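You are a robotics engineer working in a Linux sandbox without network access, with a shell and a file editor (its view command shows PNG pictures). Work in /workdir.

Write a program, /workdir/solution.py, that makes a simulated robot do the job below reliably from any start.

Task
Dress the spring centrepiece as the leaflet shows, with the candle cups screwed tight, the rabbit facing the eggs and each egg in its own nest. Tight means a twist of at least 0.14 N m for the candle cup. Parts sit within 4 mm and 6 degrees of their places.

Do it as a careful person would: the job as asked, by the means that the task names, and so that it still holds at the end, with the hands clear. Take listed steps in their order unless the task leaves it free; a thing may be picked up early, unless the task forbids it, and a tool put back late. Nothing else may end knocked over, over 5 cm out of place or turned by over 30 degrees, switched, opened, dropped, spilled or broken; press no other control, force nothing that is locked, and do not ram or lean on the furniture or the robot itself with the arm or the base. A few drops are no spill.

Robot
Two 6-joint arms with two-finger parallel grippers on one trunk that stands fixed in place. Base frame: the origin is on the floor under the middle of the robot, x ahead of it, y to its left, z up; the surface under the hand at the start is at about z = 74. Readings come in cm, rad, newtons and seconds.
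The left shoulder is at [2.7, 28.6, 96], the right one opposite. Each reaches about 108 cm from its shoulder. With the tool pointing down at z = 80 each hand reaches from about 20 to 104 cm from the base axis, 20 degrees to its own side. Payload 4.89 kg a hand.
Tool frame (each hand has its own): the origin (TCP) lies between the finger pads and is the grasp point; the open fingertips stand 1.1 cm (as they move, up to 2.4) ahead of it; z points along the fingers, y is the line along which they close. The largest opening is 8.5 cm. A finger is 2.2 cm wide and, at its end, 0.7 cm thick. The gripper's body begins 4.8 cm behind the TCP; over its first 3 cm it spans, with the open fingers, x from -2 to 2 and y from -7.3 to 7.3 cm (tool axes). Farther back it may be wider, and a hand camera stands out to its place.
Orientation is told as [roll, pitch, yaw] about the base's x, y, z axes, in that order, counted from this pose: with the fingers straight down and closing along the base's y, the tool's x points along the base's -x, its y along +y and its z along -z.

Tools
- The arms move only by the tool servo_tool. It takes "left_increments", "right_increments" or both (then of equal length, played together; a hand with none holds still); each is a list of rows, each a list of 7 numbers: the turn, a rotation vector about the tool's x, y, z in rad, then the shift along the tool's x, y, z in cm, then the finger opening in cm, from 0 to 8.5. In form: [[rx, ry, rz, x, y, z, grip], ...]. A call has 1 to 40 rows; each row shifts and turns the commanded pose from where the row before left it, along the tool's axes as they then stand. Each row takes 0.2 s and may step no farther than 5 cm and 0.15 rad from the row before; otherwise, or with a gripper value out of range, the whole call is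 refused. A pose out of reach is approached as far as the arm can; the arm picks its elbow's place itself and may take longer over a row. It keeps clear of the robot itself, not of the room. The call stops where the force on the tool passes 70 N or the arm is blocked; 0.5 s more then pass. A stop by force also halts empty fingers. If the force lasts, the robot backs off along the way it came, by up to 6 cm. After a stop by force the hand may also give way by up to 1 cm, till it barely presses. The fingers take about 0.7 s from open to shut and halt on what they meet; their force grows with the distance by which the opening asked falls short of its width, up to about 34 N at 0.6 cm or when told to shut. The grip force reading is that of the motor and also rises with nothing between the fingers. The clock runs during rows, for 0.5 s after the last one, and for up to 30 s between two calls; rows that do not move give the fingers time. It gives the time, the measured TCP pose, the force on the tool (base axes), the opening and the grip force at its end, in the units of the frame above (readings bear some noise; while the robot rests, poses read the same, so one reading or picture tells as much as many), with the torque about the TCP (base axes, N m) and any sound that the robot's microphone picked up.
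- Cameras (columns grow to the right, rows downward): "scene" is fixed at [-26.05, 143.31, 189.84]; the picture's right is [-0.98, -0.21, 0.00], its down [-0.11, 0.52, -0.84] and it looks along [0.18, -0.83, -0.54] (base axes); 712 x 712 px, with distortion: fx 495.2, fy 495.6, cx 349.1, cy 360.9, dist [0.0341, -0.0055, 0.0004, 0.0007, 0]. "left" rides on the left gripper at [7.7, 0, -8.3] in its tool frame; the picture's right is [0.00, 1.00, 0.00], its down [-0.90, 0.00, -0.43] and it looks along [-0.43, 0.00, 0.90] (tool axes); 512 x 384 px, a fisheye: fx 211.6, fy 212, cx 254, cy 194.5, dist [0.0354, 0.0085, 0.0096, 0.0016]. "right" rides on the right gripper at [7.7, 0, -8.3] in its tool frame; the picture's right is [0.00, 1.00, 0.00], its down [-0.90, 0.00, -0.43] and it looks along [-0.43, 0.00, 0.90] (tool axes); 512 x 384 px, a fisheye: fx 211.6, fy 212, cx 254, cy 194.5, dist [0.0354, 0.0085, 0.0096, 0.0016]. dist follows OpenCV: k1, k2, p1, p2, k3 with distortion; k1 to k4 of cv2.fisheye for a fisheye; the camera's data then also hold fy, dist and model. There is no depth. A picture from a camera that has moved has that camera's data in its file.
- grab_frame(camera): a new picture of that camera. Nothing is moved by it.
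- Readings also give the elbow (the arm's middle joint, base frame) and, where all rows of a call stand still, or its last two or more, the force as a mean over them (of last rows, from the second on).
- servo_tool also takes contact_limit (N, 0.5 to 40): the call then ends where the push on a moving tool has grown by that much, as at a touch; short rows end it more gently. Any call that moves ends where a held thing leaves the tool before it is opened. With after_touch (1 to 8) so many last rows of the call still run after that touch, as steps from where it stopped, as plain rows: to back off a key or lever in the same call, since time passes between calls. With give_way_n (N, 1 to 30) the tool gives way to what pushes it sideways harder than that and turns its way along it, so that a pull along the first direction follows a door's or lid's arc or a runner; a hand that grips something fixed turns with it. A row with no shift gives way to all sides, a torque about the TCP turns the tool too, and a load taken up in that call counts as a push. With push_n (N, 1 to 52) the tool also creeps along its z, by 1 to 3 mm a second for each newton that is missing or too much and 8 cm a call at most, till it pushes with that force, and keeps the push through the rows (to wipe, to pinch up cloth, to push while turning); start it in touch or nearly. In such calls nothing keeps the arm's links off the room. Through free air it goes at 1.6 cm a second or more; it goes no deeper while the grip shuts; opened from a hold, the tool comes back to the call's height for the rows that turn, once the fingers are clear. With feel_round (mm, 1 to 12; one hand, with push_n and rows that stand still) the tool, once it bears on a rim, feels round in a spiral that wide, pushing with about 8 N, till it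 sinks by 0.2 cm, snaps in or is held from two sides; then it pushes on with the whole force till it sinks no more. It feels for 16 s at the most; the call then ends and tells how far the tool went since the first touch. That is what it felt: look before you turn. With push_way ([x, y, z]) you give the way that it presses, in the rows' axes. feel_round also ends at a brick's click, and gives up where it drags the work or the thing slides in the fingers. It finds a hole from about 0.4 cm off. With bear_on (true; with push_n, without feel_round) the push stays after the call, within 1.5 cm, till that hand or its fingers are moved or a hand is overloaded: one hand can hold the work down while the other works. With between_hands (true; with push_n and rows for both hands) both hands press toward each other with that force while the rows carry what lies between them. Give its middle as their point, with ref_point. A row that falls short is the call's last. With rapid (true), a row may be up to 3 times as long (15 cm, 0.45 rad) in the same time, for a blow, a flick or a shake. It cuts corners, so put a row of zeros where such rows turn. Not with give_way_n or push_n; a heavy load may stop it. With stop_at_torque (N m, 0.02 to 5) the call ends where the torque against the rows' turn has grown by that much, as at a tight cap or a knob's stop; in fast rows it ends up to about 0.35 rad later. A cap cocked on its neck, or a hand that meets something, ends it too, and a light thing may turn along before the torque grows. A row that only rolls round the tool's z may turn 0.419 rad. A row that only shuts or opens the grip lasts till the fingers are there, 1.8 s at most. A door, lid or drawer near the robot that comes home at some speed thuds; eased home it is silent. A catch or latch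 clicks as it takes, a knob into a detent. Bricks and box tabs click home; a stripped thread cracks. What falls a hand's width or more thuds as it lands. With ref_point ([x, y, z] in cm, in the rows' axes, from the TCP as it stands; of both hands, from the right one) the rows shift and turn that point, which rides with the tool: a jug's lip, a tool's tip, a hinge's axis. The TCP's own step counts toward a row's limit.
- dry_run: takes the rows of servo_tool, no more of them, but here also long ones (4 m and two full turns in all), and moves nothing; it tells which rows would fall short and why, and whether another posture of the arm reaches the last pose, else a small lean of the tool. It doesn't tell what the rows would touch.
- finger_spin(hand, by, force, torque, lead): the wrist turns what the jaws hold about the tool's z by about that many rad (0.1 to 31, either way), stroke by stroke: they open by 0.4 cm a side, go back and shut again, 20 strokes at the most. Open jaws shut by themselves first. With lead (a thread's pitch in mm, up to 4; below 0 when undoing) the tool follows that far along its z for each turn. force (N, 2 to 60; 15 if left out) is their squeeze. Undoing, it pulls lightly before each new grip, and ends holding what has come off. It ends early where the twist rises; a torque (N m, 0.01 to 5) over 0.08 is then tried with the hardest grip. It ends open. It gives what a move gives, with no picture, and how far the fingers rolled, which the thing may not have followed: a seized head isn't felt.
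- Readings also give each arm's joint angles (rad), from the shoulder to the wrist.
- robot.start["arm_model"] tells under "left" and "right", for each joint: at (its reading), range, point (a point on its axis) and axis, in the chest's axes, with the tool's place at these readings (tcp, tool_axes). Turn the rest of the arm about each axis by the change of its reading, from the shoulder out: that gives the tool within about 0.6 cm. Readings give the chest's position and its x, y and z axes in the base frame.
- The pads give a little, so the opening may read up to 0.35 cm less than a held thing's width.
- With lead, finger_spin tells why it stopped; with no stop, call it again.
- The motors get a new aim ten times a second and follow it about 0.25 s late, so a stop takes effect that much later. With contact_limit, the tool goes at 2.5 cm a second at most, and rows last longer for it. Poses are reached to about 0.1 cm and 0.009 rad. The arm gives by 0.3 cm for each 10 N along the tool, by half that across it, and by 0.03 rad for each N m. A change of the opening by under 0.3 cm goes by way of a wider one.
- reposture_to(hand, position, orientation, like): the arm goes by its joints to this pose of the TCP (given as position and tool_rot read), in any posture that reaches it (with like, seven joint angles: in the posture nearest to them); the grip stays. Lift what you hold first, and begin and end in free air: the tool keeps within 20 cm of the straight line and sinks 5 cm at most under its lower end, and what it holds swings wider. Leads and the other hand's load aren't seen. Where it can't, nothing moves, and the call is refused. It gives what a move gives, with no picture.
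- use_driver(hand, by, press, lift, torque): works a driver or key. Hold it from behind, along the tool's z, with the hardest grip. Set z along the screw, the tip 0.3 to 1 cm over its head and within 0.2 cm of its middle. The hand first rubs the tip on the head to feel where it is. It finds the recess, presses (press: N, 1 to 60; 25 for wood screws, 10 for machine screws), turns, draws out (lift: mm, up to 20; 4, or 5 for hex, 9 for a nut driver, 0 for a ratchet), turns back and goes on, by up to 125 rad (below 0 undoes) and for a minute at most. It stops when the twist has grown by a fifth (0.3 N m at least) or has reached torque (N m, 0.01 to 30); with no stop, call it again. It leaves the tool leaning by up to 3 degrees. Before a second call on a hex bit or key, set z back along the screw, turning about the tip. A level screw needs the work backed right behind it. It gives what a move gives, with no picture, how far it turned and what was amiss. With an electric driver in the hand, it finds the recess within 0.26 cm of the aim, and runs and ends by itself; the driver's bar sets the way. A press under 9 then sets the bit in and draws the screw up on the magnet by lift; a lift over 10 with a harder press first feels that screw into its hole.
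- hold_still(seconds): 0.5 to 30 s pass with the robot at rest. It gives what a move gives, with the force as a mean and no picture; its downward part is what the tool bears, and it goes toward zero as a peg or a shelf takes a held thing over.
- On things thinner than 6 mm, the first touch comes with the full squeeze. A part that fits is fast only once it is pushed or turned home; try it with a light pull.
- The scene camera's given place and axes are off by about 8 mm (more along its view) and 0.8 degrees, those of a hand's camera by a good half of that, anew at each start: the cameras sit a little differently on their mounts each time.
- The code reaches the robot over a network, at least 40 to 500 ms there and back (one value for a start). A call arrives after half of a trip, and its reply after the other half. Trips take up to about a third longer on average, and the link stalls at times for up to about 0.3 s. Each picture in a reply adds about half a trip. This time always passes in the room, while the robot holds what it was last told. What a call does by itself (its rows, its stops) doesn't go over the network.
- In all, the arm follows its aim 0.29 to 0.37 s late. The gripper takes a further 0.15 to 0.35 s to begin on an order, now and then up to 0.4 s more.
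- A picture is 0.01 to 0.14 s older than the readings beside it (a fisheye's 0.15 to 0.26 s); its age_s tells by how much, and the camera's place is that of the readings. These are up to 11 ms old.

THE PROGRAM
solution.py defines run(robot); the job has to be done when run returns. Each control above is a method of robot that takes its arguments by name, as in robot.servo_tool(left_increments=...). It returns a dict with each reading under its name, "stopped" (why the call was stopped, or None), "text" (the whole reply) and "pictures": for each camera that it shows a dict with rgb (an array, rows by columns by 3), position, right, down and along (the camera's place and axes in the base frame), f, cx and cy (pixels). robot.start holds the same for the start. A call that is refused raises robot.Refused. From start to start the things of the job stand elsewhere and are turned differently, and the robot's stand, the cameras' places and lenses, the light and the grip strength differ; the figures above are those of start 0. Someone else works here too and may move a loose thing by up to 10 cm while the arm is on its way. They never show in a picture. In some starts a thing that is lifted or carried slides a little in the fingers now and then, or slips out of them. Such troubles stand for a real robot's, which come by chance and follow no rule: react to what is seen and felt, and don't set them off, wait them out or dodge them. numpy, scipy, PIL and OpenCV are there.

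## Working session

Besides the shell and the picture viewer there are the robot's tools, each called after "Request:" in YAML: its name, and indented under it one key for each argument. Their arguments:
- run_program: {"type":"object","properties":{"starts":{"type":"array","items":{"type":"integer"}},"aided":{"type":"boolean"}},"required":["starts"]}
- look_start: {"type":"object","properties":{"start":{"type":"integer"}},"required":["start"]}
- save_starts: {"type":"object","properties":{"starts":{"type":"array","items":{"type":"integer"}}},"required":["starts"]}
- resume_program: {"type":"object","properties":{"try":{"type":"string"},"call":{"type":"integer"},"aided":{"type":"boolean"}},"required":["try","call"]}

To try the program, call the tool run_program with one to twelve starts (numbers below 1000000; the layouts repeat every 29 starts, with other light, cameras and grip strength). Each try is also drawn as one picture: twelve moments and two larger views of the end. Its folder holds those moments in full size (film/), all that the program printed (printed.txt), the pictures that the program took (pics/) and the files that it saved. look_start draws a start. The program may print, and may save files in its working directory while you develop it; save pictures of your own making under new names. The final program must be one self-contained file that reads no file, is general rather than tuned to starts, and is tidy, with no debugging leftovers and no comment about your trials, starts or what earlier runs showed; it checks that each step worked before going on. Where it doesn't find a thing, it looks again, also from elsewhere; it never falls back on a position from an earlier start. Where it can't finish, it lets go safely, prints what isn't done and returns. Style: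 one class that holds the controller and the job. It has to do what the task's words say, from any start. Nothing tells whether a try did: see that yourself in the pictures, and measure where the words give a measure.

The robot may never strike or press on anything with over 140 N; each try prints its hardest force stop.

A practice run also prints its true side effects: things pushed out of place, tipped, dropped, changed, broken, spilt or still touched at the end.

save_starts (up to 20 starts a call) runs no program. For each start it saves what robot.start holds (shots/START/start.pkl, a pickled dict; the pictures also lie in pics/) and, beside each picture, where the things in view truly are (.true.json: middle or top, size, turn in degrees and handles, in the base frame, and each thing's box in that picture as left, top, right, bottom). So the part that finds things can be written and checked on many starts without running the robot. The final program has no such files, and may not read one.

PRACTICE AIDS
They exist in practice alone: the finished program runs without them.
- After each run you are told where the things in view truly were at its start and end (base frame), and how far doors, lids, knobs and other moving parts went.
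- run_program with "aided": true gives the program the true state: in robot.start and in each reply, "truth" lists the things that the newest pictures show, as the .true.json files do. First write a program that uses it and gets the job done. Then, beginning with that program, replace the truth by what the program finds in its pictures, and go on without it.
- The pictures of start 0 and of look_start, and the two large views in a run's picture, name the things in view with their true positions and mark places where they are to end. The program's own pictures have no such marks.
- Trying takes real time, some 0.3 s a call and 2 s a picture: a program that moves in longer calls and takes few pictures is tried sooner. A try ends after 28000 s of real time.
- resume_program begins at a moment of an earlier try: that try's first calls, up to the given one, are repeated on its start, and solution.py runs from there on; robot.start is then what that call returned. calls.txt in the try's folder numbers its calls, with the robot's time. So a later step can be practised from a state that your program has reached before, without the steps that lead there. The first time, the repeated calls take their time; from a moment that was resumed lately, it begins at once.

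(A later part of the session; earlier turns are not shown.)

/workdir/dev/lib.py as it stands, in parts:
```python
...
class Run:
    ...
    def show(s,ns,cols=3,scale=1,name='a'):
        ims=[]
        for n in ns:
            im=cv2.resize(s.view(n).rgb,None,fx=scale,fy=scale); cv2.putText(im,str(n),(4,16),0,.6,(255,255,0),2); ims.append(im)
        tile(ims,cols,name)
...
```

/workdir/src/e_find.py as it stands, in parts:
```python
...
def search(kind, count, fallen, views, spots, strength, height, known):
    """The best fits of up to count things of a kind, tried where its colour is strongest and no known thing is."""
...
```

```bash
cd /workdir && python dev/odd.py runs/030_start* | cut -c1-200 | head -150
```

```text
===== runs/030_start137
[327 845] PLAN boxwood ball [ 82.08 -41.05 76. ] lean 95 right [-6.6 14.9 1. ] cost 4.6 tilt 40 55 room 1.3 2.0
     [330 851] lose boxwood ball [ 82.08 -41.05 76. ]
     [339 867] SEARCH boxwood ball [ 82.65 -46.8 76.96] (array([ 80.92, -46.38, 75.78]), 88)
     [339 867] near 0.28 [-1.73 0.42 0.3 ] [ -7.6 1.1 -20.2] AGAIN
[358 914] PLAN boxwood ball [ 71.53 -43.65 75.79] lean 98 right RELAY [ -1.65 -37.64 1.85] cost 7.8 tilt 8 0 room 0.7 2.0
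     [361 923] lose boxwood ball [ 71.53 -43.65 75.79]
     [370 938] SEARCH boxwood ball [ 72.99 -49.2 76.96] (array([ 73.71, -48.05, 75.67]), 88)
     [370 938] near 0.11 [0.71 1.15 0.74] [-9.4 -4.7 14.7] AGAIN
[370 938] PLAN boxwood ball [ 70.85 -43.01 75.47] lean 88 right [ -6.6 -14.9 1. ] cost 3.5 tilt 43 45 room 1.1 2.0
     [383 973] servo_tool right {'push_n': 8, 'give_way_n': 2} None [1.6, 1.2, 3.3] 3.44 [ 67.13 -20.68 81.82]
[466 1127] PLAN short candle [81.07 19.15 73.96] lean 0 left [ 2.4 -7.8 4.67] cost 2.0 tilt 15 15 room 2.0 0.8
     [480 1166] servo_tool left {'push_n': 8, 'give_way_n': 2} None [-0.6, 0.7, 7.4] 4.01 [ 76.65 -13.39 83.27]
===== runs/030_start160
[109 415] PLAN fence [67.35 19.39 75. ] lean 0 right [ 7.88 -11. 1.2 ] cost 1.5 tilt 0 0 room 1.9 1.5
     [121 448] held 0.86/1.2 [-0.03 0.06 -0.46] [-0. -0. -0.] bed [0.01 0.05]
[428 1156] PLAN tall candle [67.93 36.45 74. ] lean 0 left [2.4 7.8 4.67] cost 1.0 tilt 0 0 room 2.0 2.0
     [436 1179] lose tall candle [67.95 36.4 86.56]
     [436 1179] servo_tool left {}  the held thing left the tool [-0.2, 0.2, -0.2] 0.01 [67.9 36.37 94.58]
     [436 1179] TROUBLE fill RuntimeError('the tall candle slipped out of the fingers')
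     [446 1202] SEARCH tall candle [67.96 36.38 77. ] (array([68. , 35.88, 79.25]), 0)
===== runs/030_start161
===== runs/030_start163
[50 83] PLAN candle cup [45.73 22.53 73.98] lean 0 left [ 2.4 -7.8 3.33] cost 0.8 tilt 0 0 room 2.0 2.0
     [64 124] servo_tool left {'push_n': 8, 'give_way_n': 2} None [-2.0, 1.8, 9.8] 4.96 [63.21 -9.86 80.25]
[421 1055] PLAN short candle [46.45 45.6 73.98] lean 0 left [ 2.4 -7.8 4.67] cost 1.2 tilt 0 0 room 2.0 1.0
     [435 1097] servo_tool left {'push_n': 8, 'give_way_n': 2} None [-2.2, -1.5, 7.6] 4.0 [63.18 -9.66 83.42]
===== runs/030_start164
[380 948] PLAN yellow egg [ 63.51 -35.44 74. ] lean 0 right [-6.6 -3.12 1.7 ] cost 1.0 tilt 0 0 room 2.0 1.2
     [392 972] held 0.75/0.9 [-0.13 0.02 -0.06] [-1.9 -9.1 0. ] bed [0. 0.]
[439 1053] PLAN short candle [57.25 6.24 74. ] lean 0 right [ 2.4 -7.8 4.67] cost 1.4 tilt 0 0 room 2.0 1.0
     [453 1084] servo_tool right {'push_n': 8, 'give_way_n': 2} None [-2.8, 0.2, 7.9] 3.95 [ 79.74 -19.11 83.16]
[458 1090] PLAN tall candle [58.69 13.66 74. ] lean 0 right [2.4 7.8 4.67] cost 1.1 tilt 0 0 room 2.0 2.0
     [472 1125] servo_tool right {'push_n': 8, 'give_way_n': 2} None [-1.8, -1.6, 6.9] 3.97 [79.32 -3.49 86.97]
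===== runs/030_start165
[164 449] PLAN rabbit [69.25 37.57 74.01] lean 0 left [2.18 0. 2.03] cost 1.1 tilt 0 0 room 2.0 2.0
     [167 454] lose rabbit [69.25 37.57 74.01]
     [176 467] SEARCH rabbit [69.46 37.23 77.01] (array([76.66, 38.17, 78.81]), 0)
     [176 467] near 0.43 [ 7.2 0.94 -0. ] [ 0. -0. 0.3] AGAIN
[342 785] PLAN boxwood ball [ 90.58 -44.97 74.5 ] lean 82 right [ -6.6 -14.9 1. ] cost 4.3 tilt 27 55 room 1.0 2.0
     [345 790] lose boxwood ball [ 90.58 -44.97 74.5 ]
     [354 807] SEARCH boxwood ball [ 87.14 -49.56 77.01] (array([ 88.94, -49.53, 75.79]), 89)
     [354 807] near 0.13 [1.8 0.03 0.48] [ 6.8 -1.5 20.4] AGAIN
[444 966] PLAN short candle [53.14 16.92 74. ] lean 0 left [ 2.4 -7.8 4.67] cost 1.4 tilt 0 0 room 2.0 1.0
     [458 1002] servo_tool left {'push_n': 8, 'give_way_n': 2} None [-1.5, 1.0, 7.1] 3.97 [ 69.64 -15.34 83.26]
===== runs/030_start173
[50 73] PLAN candle cup [54.89 -9.54 73.97] lean 0 right [ 2.4 -7.8 3.33] cost 0.9 tilt 0 0 room 2.0 2.0
     [54 90] servo_tool right {'contact_limit': 6}  the force on the tool changed by as much as was asked [0.0, -0.4, 1.4] 7.06 [54.87 -9.58 78.8 ]
     [55 92] TROUBLE fill RuntimeError('the fingers missed the candle cup')
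[55 92] PLAN candle cup [54.86 -9.52 73.97] lean 0 left [ 2.4 -7.8 3.33] cost 1.3 tilt 15 15 room 2.0 2.0
     [59 99] lose candle cup [54.86 -9.52 73.97]
     [69 114] SEARCH candle cup [54.86 -9.52 76.97] (array([56.43, -4.46, 76.17]), 0)
     [69 114] near 0.24 [ 1.57 5.06 -0. ] [-0. -0. -0.] AGAIN
[99 267] PLAN candle cup [58.41 15.14 73.97] lean 0 left [2.4 7.8 3.33] cost 1.0 tilt 0 0 room 1.6 2.0
     [118 321] lower FAILED [-0.63 0.45 -0.08] [5.3, 6.3, 7.1]
     [122 324] TROUBLE fill RuntimeError("the bed isn't where it was")
     [123 329] SHORT left [58.38 15.16 79.48] [ 0. -0. -1.] [58.31 15.09 80.55] [-0. -0.04 -1. ] [0.23, 0.497, 0.0, 1.897, 2.402, 1.536, -0.335] [ 82.18 -16.77 95.2 ] t: 329.3 | left_position: [5
     [124 331] TROUBLE put_back RuntimeError("the left hand didn't get where it was sent (it fell short)")
     [125 332] lose candle cup [58.36 14.95 77.59]
     [149 380] SEARCH candle cup [58.36 15.03 76.97] (array([58.25, 15.1 , 78.87]), 0)
[149 380] PLAN candle cup [58.25 15.1 76.67] lean 0 right [2.4 7.8 3.33] cost 1.1 tilt 0 0 room 2.0 2.0
     [152 411] lose short candle [58.13 23.54 73.97]
     [163 427] SEARCH short candle [58.13 23.54 76.97] (array([63.63, 29.07, 77.47]), 0)
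     [163 427] NEIGHBOUR moved
     [163 427] near 0.46 [0. 0. 0.] [0. 0. 0.] AGAIN
[163 427] PLAN candle cup [58.25 15.1 76.67] lean 0 right [2.4 7.8 3.33] cost 1.1 tilt 0 0 room 2.0 2.0
     [175 451] TROUBLE fill RuntimeError("the bed isn't where it was")
     [181 467] held 0.68/1.1 [ 0.19 0.76 -0.12] [-0. 0. -0.] bed [0. 0.] LOST
     [182 469] lower FAILED [0.25 0.38 1.85] [-0.6, -2.2, -13.9]
     [186 472] held 0.66/1.1 [ 0.08 -0.07 -0.04] [-0. -0. 0.] bed [0. 0.] LOST
     [187 474] lower FAILED [ 0.09 -0.03 2.37] [-0.2, -1.3, -14.1]
     [191 476] held 0.69/1.1 [ 0.02 -0.13 0.01] [ 0. -0. 0.] bed [0. 0.] LOST
     [192 478] lower FAILED [ 0.05 -0.12 2.33] [-0.5, 1.0, -14.5]
     [196 480] held 0.68/1.1 [-0.04 -0.03 0.04] [ 0. 0. -0.] bed [0. 0.] LOST
     [197 483] lower FAILED [-0.1 0.01 1.74] [0.4, 1.1, -13.0]
     [201 486] held 0.68/1.1 [ 0.01 -0.02 -0.04] [ 0. 0. -0.] bed [0. 0.] LOST
     [202 488] lower FAILED [ 0.07 -0.03 1.53] [-0.1, 0.8, -13.4]
     [206 491] held 0.66/1.1 [-0.01 0.01 -0.01] [ 0. 0. -0.] bed [0. 0.] LOST
     [207 494] lower FAILED [0.01 0.09 1.64] [0.6, -1.4, -14.6]
     [208 495] TROUBLE put_back RuntimeError("the candle cup didn't go into its place")
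     [209 496] lose candle cup [58.52 15.42 78.31]
     [232 530] SEARCH candle cup [58.5 15.51 76.97] (array([77.28, 18.07, 75.96]), 126)
     [232 530] lose candle cup [75.73 18.95 77.25]
     [232 530] TROUBLE fill LookupError('no grasp takes the candle cup to its place')
     [243 569] SEARCH candle cup [77.28 18.07 76.97] (array([57.89, 15.32, 78.93]), 4)
[243 569] PLAN candle cup [57.92 15.48 76.73] lean 4 left [2.4 7.8 3.33] cost 1.5 tilt 14 15 room 1.4 2.0
     [247 586] lose fence [66.54 17.25 74.98]
     [257 600] SEARCH fence [66.6 17.21 76.97] (array([69.36, 26.89, 79.48]), 0)
     [257 600] NEIGHBOUR moved
     [257 600] near 0.35 [0. 0. 0.] [0. 0. 0.] AGAIN
[257 600] PLAN candle cup [57.92 15.48 76.73] lean 4 left [2.4 7.8 3.33] cost 1.5 tilt 14 15 room 1.4 2.0
     [261 611] lose candle cup [57.92 15.48 76.73]
     [271 625] SEARCH candle cup [57.89 15.32 76.97] (array([57.77, 15.04, 78.98]), 2)
     [271 625] near 0.39 [-0.12 -0.29 0.06] [-4.2 3.1 0.2] AGAIN
[271 625] PLAN fence [72.1 16.97 74.97] lean 0 left [ 7.88 -11. 1.2 ] cost 1.2 tilt 0 0 room 1.9 1.5
     [275 657] lose fence [77.58 16.76 74.97]
     [275 657] lose tall candle [73.43 28.96 73.97]
     [275 657] lose short candle [63.63 29.07 73.97]
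     [285 672] SEARCH fence [77.64 16.75 76.97] (array([77.73, 19.72, 79.47]), 0)
     [285 672] SEARCH tall candle [77.64 16.75 76.97] (array([76.58, 31.49, 79.22]), 0)
     [285 672] SEARCH short candle [77.64 16.75 76.97] (array([64.21, 29.44, 77.47]), 0)
     [285 672] NEIGHBOUR moved
     [285 672] near 0.38 [0. 0. 0.] [0. 0. 0.] AGAIN
[285 672] PLAN fence [69.32 26.89 74.98] lean 0 left [ 7.88 -11. 1.2 ] cost 1.1 tilt 0 0 room 1.3 1.5
     [289 683] lose fence [72.1 16.97 74.97]
     [299 701] SEARCH fence [72.13 16.96 76.97] (array([73.59, 23.32, 79.51]), 0)
     [299 701] NEIGHBOUR moved
     [299 701] near 0.38 [0. 0. 0.] [0. 0. 0.] AGAIN
[443 1004] PLAN boxwood ball [ 75.36 -44.86 78.45] lean 92 right [ 3.49 14.9 1. ] cost 4.0 tilt 47 45 room 1.2 1.5
     [462 1045] inspect boxwood ball FAILED 0.27/1.2 [ 0.06 -0.02 -0.05] [-0.3 0.9 0. ]
     [472 1060] inspect boxwood ball FAILED 0.40/2.4 [-0.04 -0.22 0.05] [ 0.5 -0.8 0. ]
     [472 1060] lose boxwood ball [56.88 22.23 74.1 ]
     [472 1060] TROUBLE fill RuntimeError("the boxwood ball doesn't sit right")
     [482 1073] SEARCH boxwood ball [56.88 22.24 76.97] (array([56.43, 21.23, 78.47]), 136)
[482 1073] PLAN boxwood ball [59.76 18.95 82.63] lean 136 left RELAY [ 7.53 24.65 1.85] cost 9.3 tilt 20 30 room 0.4 1.6
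     [493 1102] held 0.62/1.0 [ 0.01 0. -0.28] [-14.6 -8.5 5.3] bed [ 0. -0.01]
     [493 1102] TROUBLE fill RuntimeError('the boxwood ball has slid too far in the fingers')
[502 1118] PLAN boxwood ball [59.62 18.65 82.64] lean 133 right RELAY [ 16.02 -14.77 1.85] cost 9.4 tilt 43 0 room 0.8 2.0
[587 1326] PLAN boxwood ball [ 74.42 -20.21 75.92] lean 99 right RELAY [ -7.53 -31.2 1.85] cost 7.6 tilt 9 0 room 0.7 2.0
     [590 1332] lose boxwood ball [ 74.42 -20.21 75.92]
     [599 1346] SEARCH boxwood ball [ 78.35 -24.37 76.97] (array([ 76.58, -24.8 , 75.76]), 89)
     [599 1346] near 0.39 [-1.76 -0.43 0.78] [ -9.2 -5.7 -13.3] AGAIN
[617 1389] PLAN boxwood ball [ 77.66 -42.29 76.56] lean 98 right [ -6.6 -14.9 1. ] cost 8.7 tilt 41 70 room 0.3 2.0
     [635 1449] lower FAILED [ 0.58 -0.63 -0.06] [-3.3, 3.0, -3.9]
     [641 1474] lower FAILED [ 0. -0.12 1.55] [1.0, 1.6, 9.2]
     [645 1477] held 0.54/1.2 [-0.07 0.04 0.08] [-10. 26.5 0. ] bed [0. 0.01]
     [645 1477] TROUBLE fill RuntimeError('the boxwood ball has slid too far in the fingers')
[682 1552] PLAN green egg [ 55.4 -18.49 73.97] lean 0 right [-6.6 -9.39 1.7 ] cost 1.2 tilt 0 0 room 1.6 1.0
     [695 1579] held 0.47/1.1 [-0.07 0.01 -0.03] [-0. -0. 0.] bed [-0.01 -0.02]
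[794 1761] PLAN candle cup [57.68 15.03 76.79] lean 2 left [2.4 7.8 3.33] cost 3.2 tilt 2 0 room 1.0 1.2
     [798 1772] lose candle cup [57.68 15.03 76.79]
     [809 1794] SEARCH candle cup [57.77 15.04 76.97] (array([57.92, 14.85, 78.93]), 8)
     [809 1794] near 0.50 [ 0.16 -0.18 -0.05] [-3.1 5. 0.1] AGAIN
[809 1794] PLAN candle cup [57.65 14.73 76.75] lean 8 left [2.4 7.8 3.33] cost 3.4 tilt 8 0 room 1.0 1.2
     [812 1804] lose candle cup [57.65 14.73 76.75]
     [822 1825] SEARCH candle cup [57.92 14.85 76.97] (array([58.33, 14.99, 79.19]), 6)
     [822 1825] near 0.56 [0.41 0.13 0.25] [ 3.9 -12.8 0.2] AGAIN
[822 1825] PLAN candle cup [58.55 15.01 77. ] lean 6 left [2.4 7.8 3.33] cost 3.1 tilt 6 0 room 1.1 1.2
     [838 1858] held 0.71/1.1 [-0.06 0.17 -0.63] [-0. 0. 0.] bed [-0. 0.]
     [839 1862] lose candle cup [58.37 15.09 78.29]
     [839 1862] TROUBLE fill RuntimeError('the candle cup slipped out of the fingers')
     [850 1879] SEARCH candle cup [58.36 15.09 76.97] (array([57.91, 14.45, 78.99]), 6)
[850 1879] PLAN candle cup [57.71 14.54 76.8 ] lean 6 right [2.4 7.8 3.33] cost 3.2 tilt 10 15 room 0.8 0.9
     [854 1896] near 0.63 [ 0.82 0.42 -0.52] [ 1. -2.3 -0.2] AGAIN
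[854 1896] PLAN candle cup [58.62 14.99 76.28] lean 4 right [2.4 7.8 3.33] cost 4.2 tilt 12 15 room 1.0 1.0
     [861 1913] lose candle cup [58.28 15.43 88.29]
     [861 1913] servo_tool right {}  the held thing left the tool [0.0, -0.3, 1.2] 0.0 [57.91 15.45 91.92] ['heard: thud']
     [861 1913] TROUBLE fill RuntimeError('the candle cup slipped out of the fingers')
     [870 1931] SEARCH candle cup [58.25 15.46 76.97] (array([55.02, 17.47, 78.93]), 3)
[870 1931] PLAN candle cup [54.92 17.48 76.73] lean 3 left [2.4 7.8 3.33] cost 3.7 tilt 13 15 room 0.8 0.9
```

```bash
cd /workdir && awk -F'[][ ]' '$2>=99 && $2<=150' runs/030_start173/log.txt | cut -c1-330; echo ...; awk -F'[][ ]' '$2>=870' runs/030_start173/log.txt | cut -c1-260; cat > dev/t.py <<'E'
exec(open('/workdir/dev/fake.py').read())
R=Run('030_start173'); ns=[r['n'] for r in R.rec if 108<r['n']<136]; print(ns); R.show(ns[:9],3)
E
python dev/t.py
```

```text
[99 267] PLAN candle cup [58.41 15.14 73.97] lean 0 left  [2.4  7.8  3.33] cost 1.0 tilt 0 0 room 1.6 2.0 cpu 17
[102 271]   near 0.68 [-0.01  0.02 -0.  ] [ 0. -0. -0.] 
[105 279]   width 4.95 4.95
[111 292]   held 0.88/1.0 [-0.04 -0.01 -0.03] [ 0. -0.  0.] bed [-0.01  0.01] 
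[112 296]   lower FAILED [ 0.01 -0.02  0.56] [0.5, 1.0, 0.9]
[116 299]   held 0.85/1.0 [ 0. -0. -0.] [ 0. -0.  0.] bed [-0.01 -0.02] 
[118 321]    servo_tool left {'push_n': 8, 'feel_round': 3.0} None [5.3, 6.3, 7.1] 4.92  [74.33 -2.44 80.13] 
[118 321]   lower FAILED [-0.63  0.45 -0.08] [5.3, 6.3, 7.1]
[122 324] TROUBLE fill RuntimeError("the bed isn't where it was")
[123 329] SHORT left [58.38 15.16 79.48] [ 0. -0. -1.] [58.31 15.09 80.55] [-0.   -0.04 -1.  ] [0.23, 0.497, 0.0, 1.897, 2.402, 1.536, -0.335] [ 82.18 -16.77  95.2 ] t: 329.3 | left_position: [58.31, 15.09, 80.55] | left_tool_rot: [-0.03, -0.019, -0.566] | left_wrist_force: [-10.4, 3.3, 18.4] | left_moment: [0.17, 0.05, -0.04] |
[124 331] TROUBLE put_back RuntimeError("the left hand didn't get where it was sent (it fell short)")
[125 332]   lose candle cup [58.36 14.95 77.59]
[149 380] SEARCH candle cup [58.36 15.03 76.97] (array([58.25, 15.1 , 78.87]), 0)
[149 380] PLAN candle cup [58.25 15.1  76.67] lean 0 right  [2.4  7.8  3.33] cost 1.1 tilt 0 0 room 2.0 2.0 cpu 46
...
[870 1931] SEARCH candle cup [58.25 15.46 76.97] (array([55.02, 17.47, 78.93]), 3)
[870 1931] PLAN candle cup [54.92 17.48 76.73] lean 3 left  [2.4  7.8  3.33] cost 3.7 tilt 13 15 room 0.8 0.9 cpu 229
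[874 1968]   near 0.67 [ 0.1   0.04 -0.14] [-2.7  1.3  0.1] 
[877 1976]   width 4.98 5.07
[879 1983]    servo_tool left {} None [-2.0, 12.2, 50.5] 4.97  [58.64 15.14 86.44] ['heard: thud']
[879 1983] SHORT left [58.2  14.92 83.51] [ 0.05  0.25 -0.97] [58.64 15.14 86.44] [ 0.12  0.25 -0.96] [0.358, 0.44, 0.0, 1.824, 2.288, 1.85, 1.759] [ 60.51 -13.46 109.01] t: 1983.3 | left_position: [58.64, 15.14, 86.44] | left_tool_rot: [-0.078, -0.27, 1.415] 
[880 1985] TROUBLE fill RuntimeError("the left hand didn't get where it was sent (it fell short)")
[881 1989]    servo_tool left {} stopped in row 17 (left hand): the force on the tool passed its limit at 96 N (the readings are from after the stop); the commanded pose is now the measured one [2.6, 2.2, 32.0] 4.91  [55.32 17.18 87.34] 
[881 1989] SHORT left [55.05 17.47 82.06] [ 0.16  0.09 -0.98] [55.32 17.18 87.34] [ 0.17 -0.01 -0.98] [0.237, 0.281, 0.0, 2.063, 2.517, 1.606, 0.764] [ 60.54 -13.47 109.01] t: 1989.0 | left_position: [55.32, 17.18, 87.34] | left_tool_rot: [-0.094, -0.148, 0.53
[882 1991] TROUBLE put_back RuntimeError("the left hand didn't get where it was sent (stopped in row 17 (left hand): the force on the tool passed its limit at 96 N (the readings are from after the stop); the commanded pose is now the measured one)")
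[883 1992]   lose candle cup [55.41 16.88 84.67]
[896 2016] SEARCH candle cup [55.57 17.14 76.97] (array([69.42,  5.44, 79.31]), 90)
[896 2016] PLAN candle cup [67.6  4.2 79.3] lean 90 left  [2.4  7.8  3.33] cost 24.0 tilt 47 45 room -0.1 0.4 cpu 238
[900 2032]   near 0.40 [-0.2   0.71  0.24] [-3.4  5.   2.2] AGAIN
[900 2032] PLAN candle cup [67.46  4.85 79.78] lean 96 left  [2.4  7.8  3.33] cost 19.7 tilt 51 45 room 0.0 0.4 cpu 241
[903 2038]   lose candle cup [67.46  4.85 79.78]
[914 2057] SEARCH candle cup [69.22  6.15 76.97] (array([54.22, 15.99, 78.99]), 48)
[914 2057]   near 0.24 [-15.     9.84  -0.57] [ 28.5 -39.1  -3.9] AGAIN
[914 2057] PLAN candle cup [52.85 15.13 77.5 ] lean 48 right  [2.4  7.8  3.33] cost 19.2 tilt 20 30 room -0.1 0.9 cpu 266
[918 2093]   near 0.56 [0.02 0.09 0.08] [ 4.5  3.6 -6.2] 
[919 2096]    servo_tool right {'contact_limit': 6} stopped in row 12 (right hand): the force on the tool changed by as much as was asked; the commanded pose now lies on the row's line, as far along as the tool got [-1.2, 0.2, 0.9] 6.04  [55.61 16.96 83.61] 
[920 2098] TROUBLE fill RuntimeError('the fingers missed the candle cup')
[920 2098] PLAN candle cup [52.69 15.49 77.62] lean 49 left  [2.4  7.8  3.33] cost 13.2 tilt 19 30 room 0.1 0.9 cpu 267
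[924 2106]   near 0.56 [-0.04 -0.01 -0.27] [ 3.4 -1.5 -3. ] 
[925 2108]    servo_tool left {'contact_limit': 6} stopped in row 5 (left hand): the force on the tool changed by as much as was asked; the commanded pose now lies on the row's line, as far along as the tool got [-0.8, 0.8, 0.1] 6.09  [56.51 16.71 85.85] 
[926 2110] TROUBLE fill RuntimeError('the fingers missed the candle cup')
[926 2110] REVIEW
[947 2142]   inspect carrot FAILED 0.27/2.1 [ 0.13 -0.26 -0.02] [-0.8 -0.7 -0. ]
[958 2160]   inspect carrot FAILED 0.19/1.5 [ 0.15 -0.08  0.04] [0.  0.6 0. ]
[958 2160]   lose carrot [52.61 17.73 74.97]
[958 2160]   inspect carrot FAILED 0.24/3.3 [-0.04 -0.03 -0.03] [-2.  -1.1  0. ]
[968 2188]   inspect carrot FAILED 0.26/2.4 [ 0.06 -0.09 -0.04] [-0.5 -0.   0. ]
[968 2188]   lose carrot [60.69 -5.29 74.97]
[968 2188]   inspect carrot FAILED 0.20/3.5 [-0.06  0.06  0.07] [-1.  -0.7 -0. ]
[977 2208]   inspect carrot FAILED 0.12/2.4 [ 0.23 -0.09 -0.02] [ 0.6 -2.7  0. ]
[977 2208]   lose carrot [53.81 11.85 74.97]
[977 2208]   inspect carrot FAILED 0.21/3.4 [ 0.09  0.07 -0.03] [-0.  -3.7  0. ]
[986 2227]   inspect carrot FAILED 0.19/1.7 [ 0.09  0.09 -0.13] [-2.9 -1.8 -0. ]
[986 2227]   lose carrot [57.95  0.05 74.97]
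[986 2227]   inspect boxwood ball FAILED 0.19/3.7 [-0.12  0.16  0.06] [-0.5  0.1 -0. ]
[996 2248]   inspect boxwood ball FAILED 0.19/2.6 [ 0.09 -0.01  0.33] [0.7 0.1 0. ]
[996 2248]   lose boxwood ball [47.37 18.75 74.97]
[996 2248]   inspect boxwood ball FAILED 0.09/3.4 [-0.16  0.16 -0.07] [-0.2 -0.1  0. ]
[1005 2268]   inspect boxwood ball FAILED 0.07/2.4 [ 0.06 -0.12 -0.05] [0.1 0.  0. ]
[1005 2268]   lose boxwood ball [57.24 -9.36 74.97]
[1005 2268]   inspect boxwood ball FAILED 0.04/2.9 [-0.1   0.28  0.1 ] [-0.3 -0.2 -0. ]
[1014 2286]   inspect boxwood ball FAILED 0.06/2.4 [-0.07 -0.21 -0.06] [0.2 0.1 0. ]
[1014 2286]   lose boxwood ball [66.76 -6.02 74.97]
[1014 2286]   inspect boxwood ball FAILED 0.16/3.5 [ 0.03  0.05 -0.11] [ 0.  -0.1 -0. ]
[1023 2302]   inspect boxwood ball FAILED 0.24/2.4 [ 0.13 -0.09  0.08] [ 0.3 -1.2 -0. ]
[1023 2302]   lose boxwood ball [56.9  22.1  74.97]
[1023 2302]   inspect green egg FAILED 0.34/2.1 [ 2.14  0.93 -1.09] [-90.6 -87.4  -0. ]
[1032 2318]   inspect green egg FAILED 0.22/2.1 [-0.02 -0.11 -0.22] [-0.6 -0.4  0. ]
[1032 2318]   lose green egg [55.42 -4.17 75.67]
[1032 2318]   inspect yellow egg FAILED 0.20/3.3 [ 0.06  0.04 -0.08] [ 0.1  0.6 -0. ]
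[1041 2332]   inspect yellow egg FAILED 0.13/2.1 [-0.08 -0.13 -0.04] [-0.1 -0.1  0. ]
[1041 2332]   lose yellow egg [53.34  1.75 75.67]
[1041 2332]   inspect blue egg FAILED 0.14/3.6 [-0.19  0.16 -0.1 ] [-0.1  0.3  0. ]
[1050 2347]   inspect blue egg FAILED 0.14/2.2 [-0.11  0.1   0.04] [-0.   0.6  0. ]
[1050 2347]   lose blue egg [51.27  7.64 75.67]
[1050 2347]   inspect pink egg FAILED 0.16/3.5 [-0.04  0.02 -0.05] [0.2 0.1 0. ]
[1059 2362]   inspect pink egg FAILED 0.13/2.1 [-0.01  0.12 -0.11] [-0.   0.3  0. ]
[1059 2362]   lose pink egg [49.2  13.56 75.67]
[1059 2362]   inspect fence FAILED 0.29/3.0 [-0.1   0.11 -0.09] [ 1.1 -3.4  1.1]
[1068 2381]   inspect fence FAILED 0.32/2.1 [-0.03  0.06 -0.21] [ 0.6 -0.   0.1]
[1068 2381]   lose fence [62.33 19.87 75.17]
[1068 2381]   inspect fence FAILED 0.13/2.5 [-0.18  0.06  0.26] [-1.2  1.2 -0.7]
[1077 2396]   inspect fence FAILED 0.11/2.2 [ 0.02 -0.02 -0.03] [-0.2  0.1  2.3]
[1077 2396]   lose fence [69.61 -0.89 75.17]
[1077 2396]   inspect fence FAILED 0.25/2.6 [ 0.2   0.09 -0.03] [ 1.1 -1.8  0.2]
[1086 2415]   inspect fence FAILED 0.29/2.2 [ 0.12 -0.08 -0.09] [-0.7 -2.7 -1.1]
[1086 2415]   lose fence [65.97  9.49 75.17]
[1086 2415]   inspect rabbit FAILED 0.22/3.0 [-0.12  0.08 -0.02] [ 0.1  1.  -2.5]
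[1095 2436]   inspect rabbit FAILED 0.23/2.3 [-0.02  0.08 -0.03] [ 1.7 -0.5  0.8]
[1095 2436]   lose rabbit [60.59  7.6  76.  ]
[1095 2436]   inspect short candle FAILED 0.13/2.7 [ 0.04 -0.11  0.17] [-0.3 -0.   0. ]
[1104 2451]   inspect short candle FAILED 0.13/2.0 [-0.04  0.07  0.13] [-1.3  0.5  0. ]
[1104 2451]   lose short candle [63.38  0.31 78.64]
[110, 111, 115, 116, 121, 122, 130, 133]
```

View /workdir/dev/a.png

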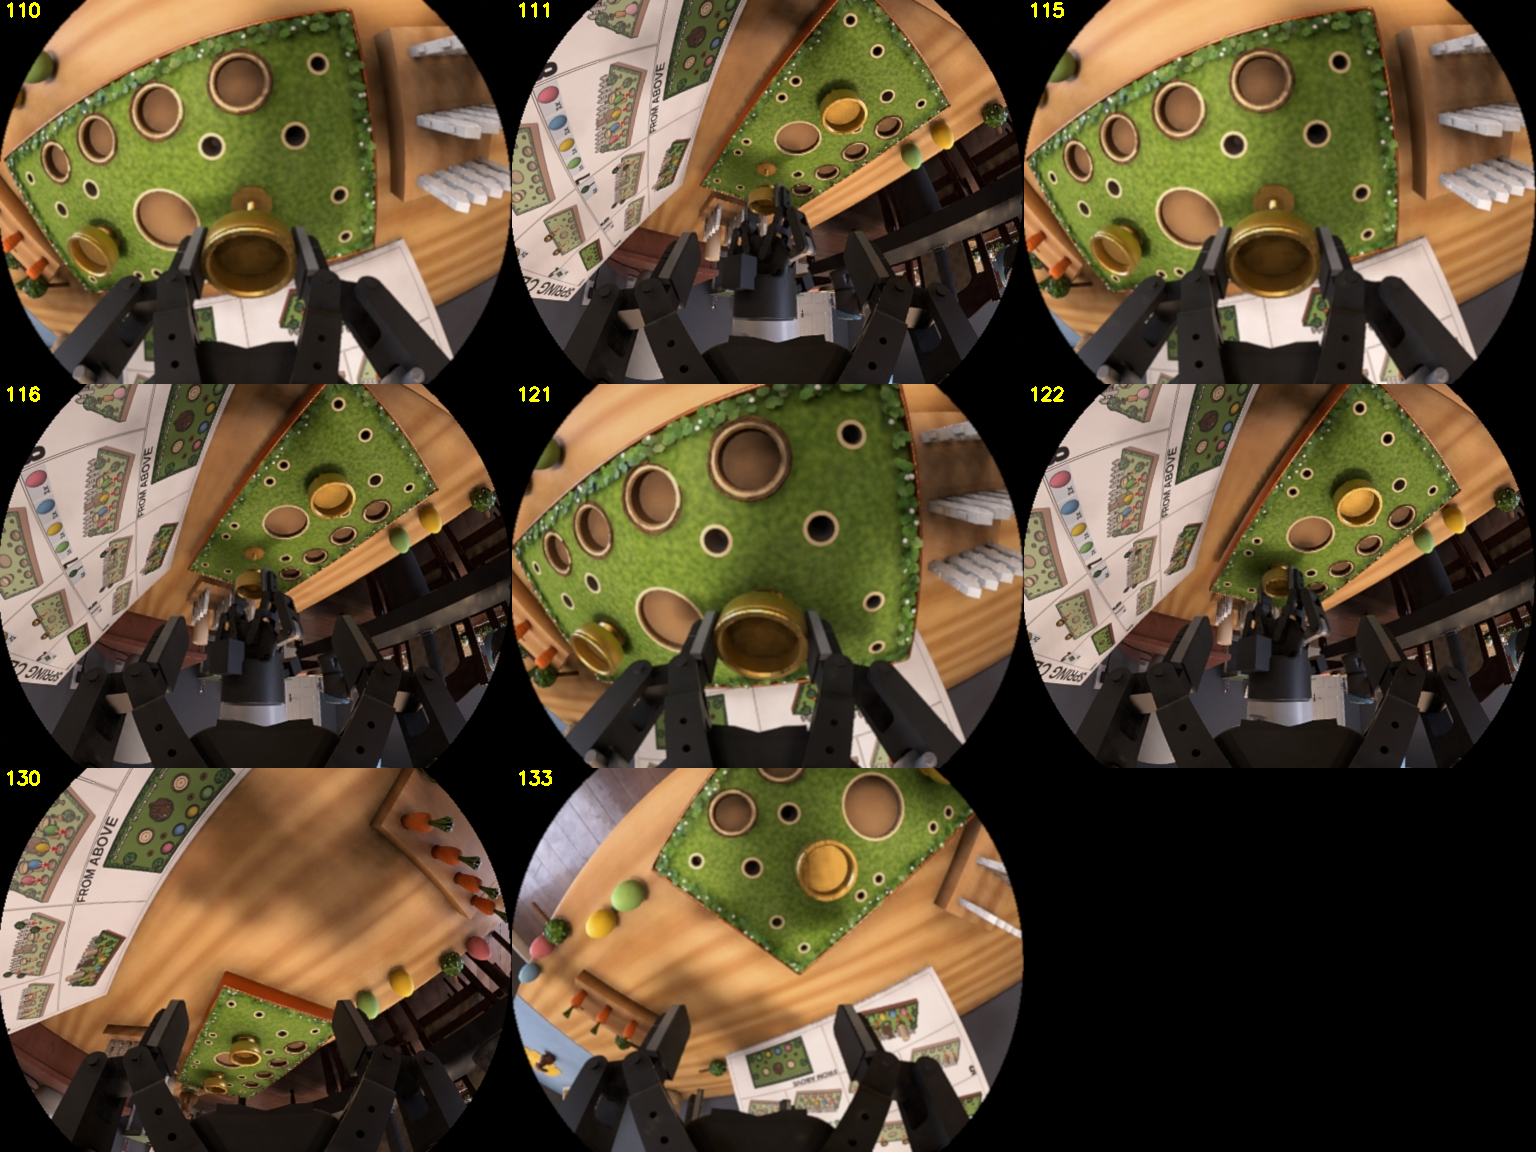

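```bash
cd /workdir && cat > dev/t.py <<'E'
import glob,re,collections,numpy as np
S=collections.defaultdict(list); first=collections.defaultdict(list)
for f in sorted(glob.glob('runs/0[23]*/log.txt')+glob.glob('runs/01[5-9]*/log.txt')):
    L=open(f).read().split('\n'); kind=None; n=0
    for i,l in enumerate(L):
        m=re.search(r'PLAN ([a-z ]+) \[',l)
        if m: kind=m[1].split()[-1]; n=0; relay='RELAY' in l
        if 'DROP' in l: kind=None
        if kind and '  lower ' in l and not relay:
            v=np.array(re.search(r'lower \w+ \[(.*?)\]',l)[1].split(),float)
            if n==0: first[kind].append('True' in l)
            n+=1
        if kind and 'feel_round' in l:
            nx=[x for x in L[i+1:i+3] if ' lower ' in x]
            if nx:
                v=np.array(re.search(r'lower \w+ \[(.*?)\]',nx[0])[1].split(),float)
                why=re.search(r'\} (None|stopped.*?: (.{20}))',l); S[kind,why[2] or 'None'].append((round(float(np.hypot(*v[:2])),2),float(v[2]),'True' in nx[0]))
for k,v in first.items(): print(k,len(v),np.mean(v).round(2))
for k in sorted(S): print(k,len(S[k]),sorted(S[k])[::-1][:22])
E
python dev/t.py; grep -n "feel_round" -A0 runs/030_start173/calls.txt | head -3; for s in 175 176; do python dev/odd.py runs/030_start$s | cut -c1-220; done
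```

```text
cup 198 0.45
fence 237 0.5
rabbit 81 0.57
carrot 306 0.99
ball 321 0.45
egg 311 1.0
candle 148 0.69
('ball', 'None') 45 [(0.86, -0.06, False), (0.83, -0.23, True), (0.79, -0.09, False), (0.73, -0.18, True), (0.53, 1.65, False), (0.48, -0.06, True), (0.46, 1.52, False), (0.45, 1.39, False), (0.39, 1.65, False), (0.38, -0.04, True), (0.34, 0.35, True), (0.29, 2.15, False), (0.28, 0.01, True), (0.26, 0.05, True), (0.24, -0.13, True), (0.22, -0.01, True), (0.2, 1.86, False), (0.2, 1.74, False), (0.19, 1.93, False), (0.19, 1.78, False), (0.19, 1.69, False), (0.19, 0.01, True)]
('ball', 'it sank and bears ag') 64 [(1.24, 0.41, True), (0.73, 0.76, True), (0.68, 0.07, True), (0.62, 0.47, True), (0.54, 0.05, True), (0.53, 0.05, True), (0.46, 0.47, True), (0.4, 0.71, True), (0.4, 0.1, True), (0.38, -0.01, True), (0.36, 0.17, True), (0.31, 0.01, True), (0.29, 0.4, True), (0.29, 0.15, True), (0.28, 0.14, True), (0.28, 0.02, True), (0.27, 0.03, True), (0.24, -0.02, True), (0.22, 0.01, True), (0.21, 0.21, True), (0.21, 0.01, True), (0.2, 0.17, True)]
('ball', 'the arm was blocked ') 2 [(0.39, 0.41, True), (0.26, 1.73, False)]
('candle', 'None') 6 [(0.15, 0.38, True), (0.15, 0.29, True), (0.07, 0.38, True), (0.07, 0.34, True), (0.05, 0.2, True), (0.04, 0.24, True)]
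('candle', 'it sank and bears ag') 8 [(0.35, 0.12, True), (0.21, 0.27, True), (0.13, 0.39, True), (0.13, 0.25, True), (0.09, 0.24, True), (0.05, 0.36, True), (0.05, 0.3, True), (0.02, 0.43, True)]
('cup', 'None') 14 [(0.77, -0.08, False), (0.68, -0.08, True), (0.68, -0.21, True), (0.57, -0.13, True), (0.43, -0.09, True), (0.41, -0.16, True), (0.37, -0.27, True), (0.35, -0.03, True), (0.33, -0.04, True), (0.24, -0.16, True), (0.18, -0.25, True), (0.13, -0.27, True), (0.11, -0.28, True), (0.04, -0.28, True)]
('cup', 'it sank and bears ag') 48 [(0.36, -0.01, True), (0.26, -0.13, True), (0.22, 0.09, True), (0.22, -0.13, True), (0.17, 0.11, True), (0.16, 0.11, True), (0.16, 0.06, True), (0.16, 0.04, True), (0.16, -0.01, True), (0.15, -0.07, True), (0.14, 0.08, True), (0.14, 0.03, True), (0.12, 0.02, True), (0.12, -0.03, True), (0.12, -0.05, True), (0.12, -0.17, True), (0.11, 0.07, True), (0.1, 0.06, True), (0.1, 0.03, True), (0.1, -0.0, True), (0.1, -0.03, True), (0.1, -0.03, True)]
('fence', 'None') 10 [(0.39, 1.85, False), (0.21, 0.04, True), (0.13, -0.08, True), (0.12, -0.0, True), (0.08, -0.05, True), (0.07, 0.04, True), (0.07, -0.14, True), (0.06, 0.98, True), (0.04, -0.06, True), (0.02, 1.43, False)]
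('fence', 'it sank and bears ag') 57 [(0.22, -0.1, True), (0.21, -0.11, True), (0.2, 0.14, True), (0.19, -0.16, True), (0.18, -0.09, True), (0.16, -0.07, True), (0.15, -0.01, True), (0.15, -0.01, True), (0.14, 0.02, True), (0.14, -0.01, True), (0.14, -0.15, True), (0.13, -0.14, True), (0.12, 0.01, True), (0.12, -0.06, True), (0.11, 0.03, True), (0.11, -0.1, True), (0.1, 0.05, True), (0.1, -0.04, True), (0.1, -0.06, True), (0.09, 0.07, True), (0.09, -0.01, True), (0.09, -0.03, True)]
('rabbit', 'None') 13 [(0.85, 0.41, False), (0.64, 0.32, True), (0.45, 0.1, True), (0.26, 1.13, False), (0.26, -0.03, True), (0.25, 0.12, True), (0.2, 0.06, True), (0.19, 0.04, True), (0.17, 1.28, False), (0.07, -0.02, True), (0.06, 0.54, False), (0.05, 1.2, False), (0.05, 1.15, False)]
('rabbit', 'it sank and bears ag') 9 [(0.44, 0.2, True), (0.34, 0.38, False), (0.17, 0.09, True), (0.17, 0.09, True), (0.15, 0.22, True), (0.1, 0.1, True), (0.09, 0.14, True), (0.07, 0.08, True), (0.06, 0.08, True)]
===== runs/030_start175
[74 212] PLAN candle cup [44.38 10.73 74.02] lean 0 left [2.4 7.8 3.33] cost 0.7 tilt 0 0 room 2.0 2.0
     [81 226] TROUBLE fill RuntimeError('the fingers missed the candle cup')
[81 226] PLAN candle cup [44.37 10.78 74.02] lean 0 right [2.4 7.8 3.33] cost 1.0 tilt 0 0 room 2.0 2.0
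     [85 233] lose candle cup [44.37 10.78 74.02]
     [95 247] SEARCH candle cup [44.37 10.78 77.02] (array([43.62, 18.41, 76.21]), 0)
     [95 247] near 0.24 [-0.75 7.62 -0. ] [-0. -0. 0.] AGAIN
[205 541] PLAN carrot [ 54.11 -19.8 74.82] lean 0 left [-2. 12.2 1. ] cost 0.9 tilt 0 0 room 2.0 1.8
     [219 575] servo_tool left {'push_n': 8, 'give_way_n': 2} None [-0.2, 2.9, 7.2] 1.55 [59.25 15.9 81.68]
     [223 578] held 0.75/1.0 [-0.17 0.03 -1.9 ] [-3.4 -1.7 0. ] bed [-0.02 0. ]
[310 726] PLAN boxwood ball [ 76.61 -29.43 75.7 ] lean 92 right RELAY [ 20.74 -32.67 1.85] cost 6.3 tilt 2 0 room 1.5 2.0
     [315 739] TROUBLE fill RuntimeError('the fingers missed the boxwood ball')
===== runs/030_start176
[127 412] PLAN fence [55.53 20.71 74.95] lean 1 left [7.88 0. 1.2 ] cost 1.2 tilt 1 0 room 2.0 2.0
     [147 454] held 0.82/1.7 [ 0.01 0.03 -0.67] [-0. -0. -0.] bed [-0.01 -0. ]
[312 798] PLAN boxwood ball [ 48.91 -46.09 75.43] lean 87 right [-6.6 14.9 1. ] cost 5.5 tilt 23 70 room 1.6 2.0
     [326 842] servo_tool right {'push_n': 8, 'give_way_n': 2} None [-0.2, -0.3, 8.9] 3.85 [53.61 9.01 81.33]
[331 848] PLAN boxwood ball [ 73.82 -25.98 75.67] lean 91 right [ -6.6 -14.9 1. ] cost 7.4 tilt 21 70 room 0.4 2.0
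     [350 912] lower FAILED [-0.77 -0.19 -0.09] [9.2, 0.1, 5.1]
     [354 916] held 0.43/1.4 [0.13 0.07 0.05] [-3. 2.8 0. ] bed [-0.1 0.02]
     [356 938] lower FAILED [ 0.13 -0.14 1.69] [0.2, 2.7, 5.1]
     [360 940] held 0.46/1.3 [ 0.11 -0. -0.05] [0. 0. 0.] bed [-0.01 0. ]
     [362 962] lower FAILED [ 0.08 -0.04 1.5 ] [1.9, 0.3, 4.7]
     [366 965] held 0.40/1.4 [0. 0. 0.] [0. 0. 0.] bed [0. 0.]
     [368 987] lower FAILED [-0.27 0.36 1.39] [-4.3, -1.2, 10.1]
     [372 990] held 0.40/1.4 [-0.11 -0.16 -0.08] [ 0.7 -2. -0. ] bed [-0. 0.]
     [374 997] servo_tool right {'push_n': 8, 'give_way_n': 2} None [-0.2, -0.7, 9.0] 3.6 [ 53.87 -22.78 82.46]
     [374 997] lower FAILED [-0.04 0.18 1.34] [-0.2, -0.7, 9.0]
     [375 999] TROUBLE fill RuntimeError("the boxwood ball didn't go into its place")
     [381 1010] held 0.74/1.0 [ 0.01 0.13 -0.15] [-23.2 7.2 9.3] bed [-0. -0.06]
[394 1029] PLAN boxwood ball [ 73.46 -26.03 75.44] lean 88 right [ -6.6 -14.9 1. ] cost 7.1 tilt 18 70 room 0.7 1.9
     [398 1039] lose boxwood ball [ 73.46 -26.03 75.44]
     [407 1054] SEARCH boxwood ball [ 75.28 -20.53 76.94] (array([ 74.53, -20.21, 75.67]), 89)
     [407 1054] near 0.24 [-0.75 0.33 0.01] [-1.6 0.6 -0.9] AGAIN
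[407 1054] PLAN boxwood ball [ 72.62 -25.68 75.61] lean 89 right [ -6.6 -14.9 1. ] cost 7.0 tilt 34 55 room 0.3 2.0
     [412 1066] servo_tool right {'contact_limit': 6}  the force on the tool changed by as much as was asked [1.7, -0.3, 0.2] 4.61 [ 74.67 -19.49 77.84]
     [413 1068] TROUBLE fill RuntimeError('the fingers missed the boxwood ball')
[515 1266] PLAN short candle [55.91 33.22 73.94] lean 0 left [ 2.4 -7.8 4.67] cost 1.3 tilt 0 0 room 2.0 1.0
     [529 1305] servo_tool left {'push_n': 8, 'give_way_n': 2} None [-2.9, 0.4, 7.4] 3.97 [ 62.98 -14.67 83.19]
```

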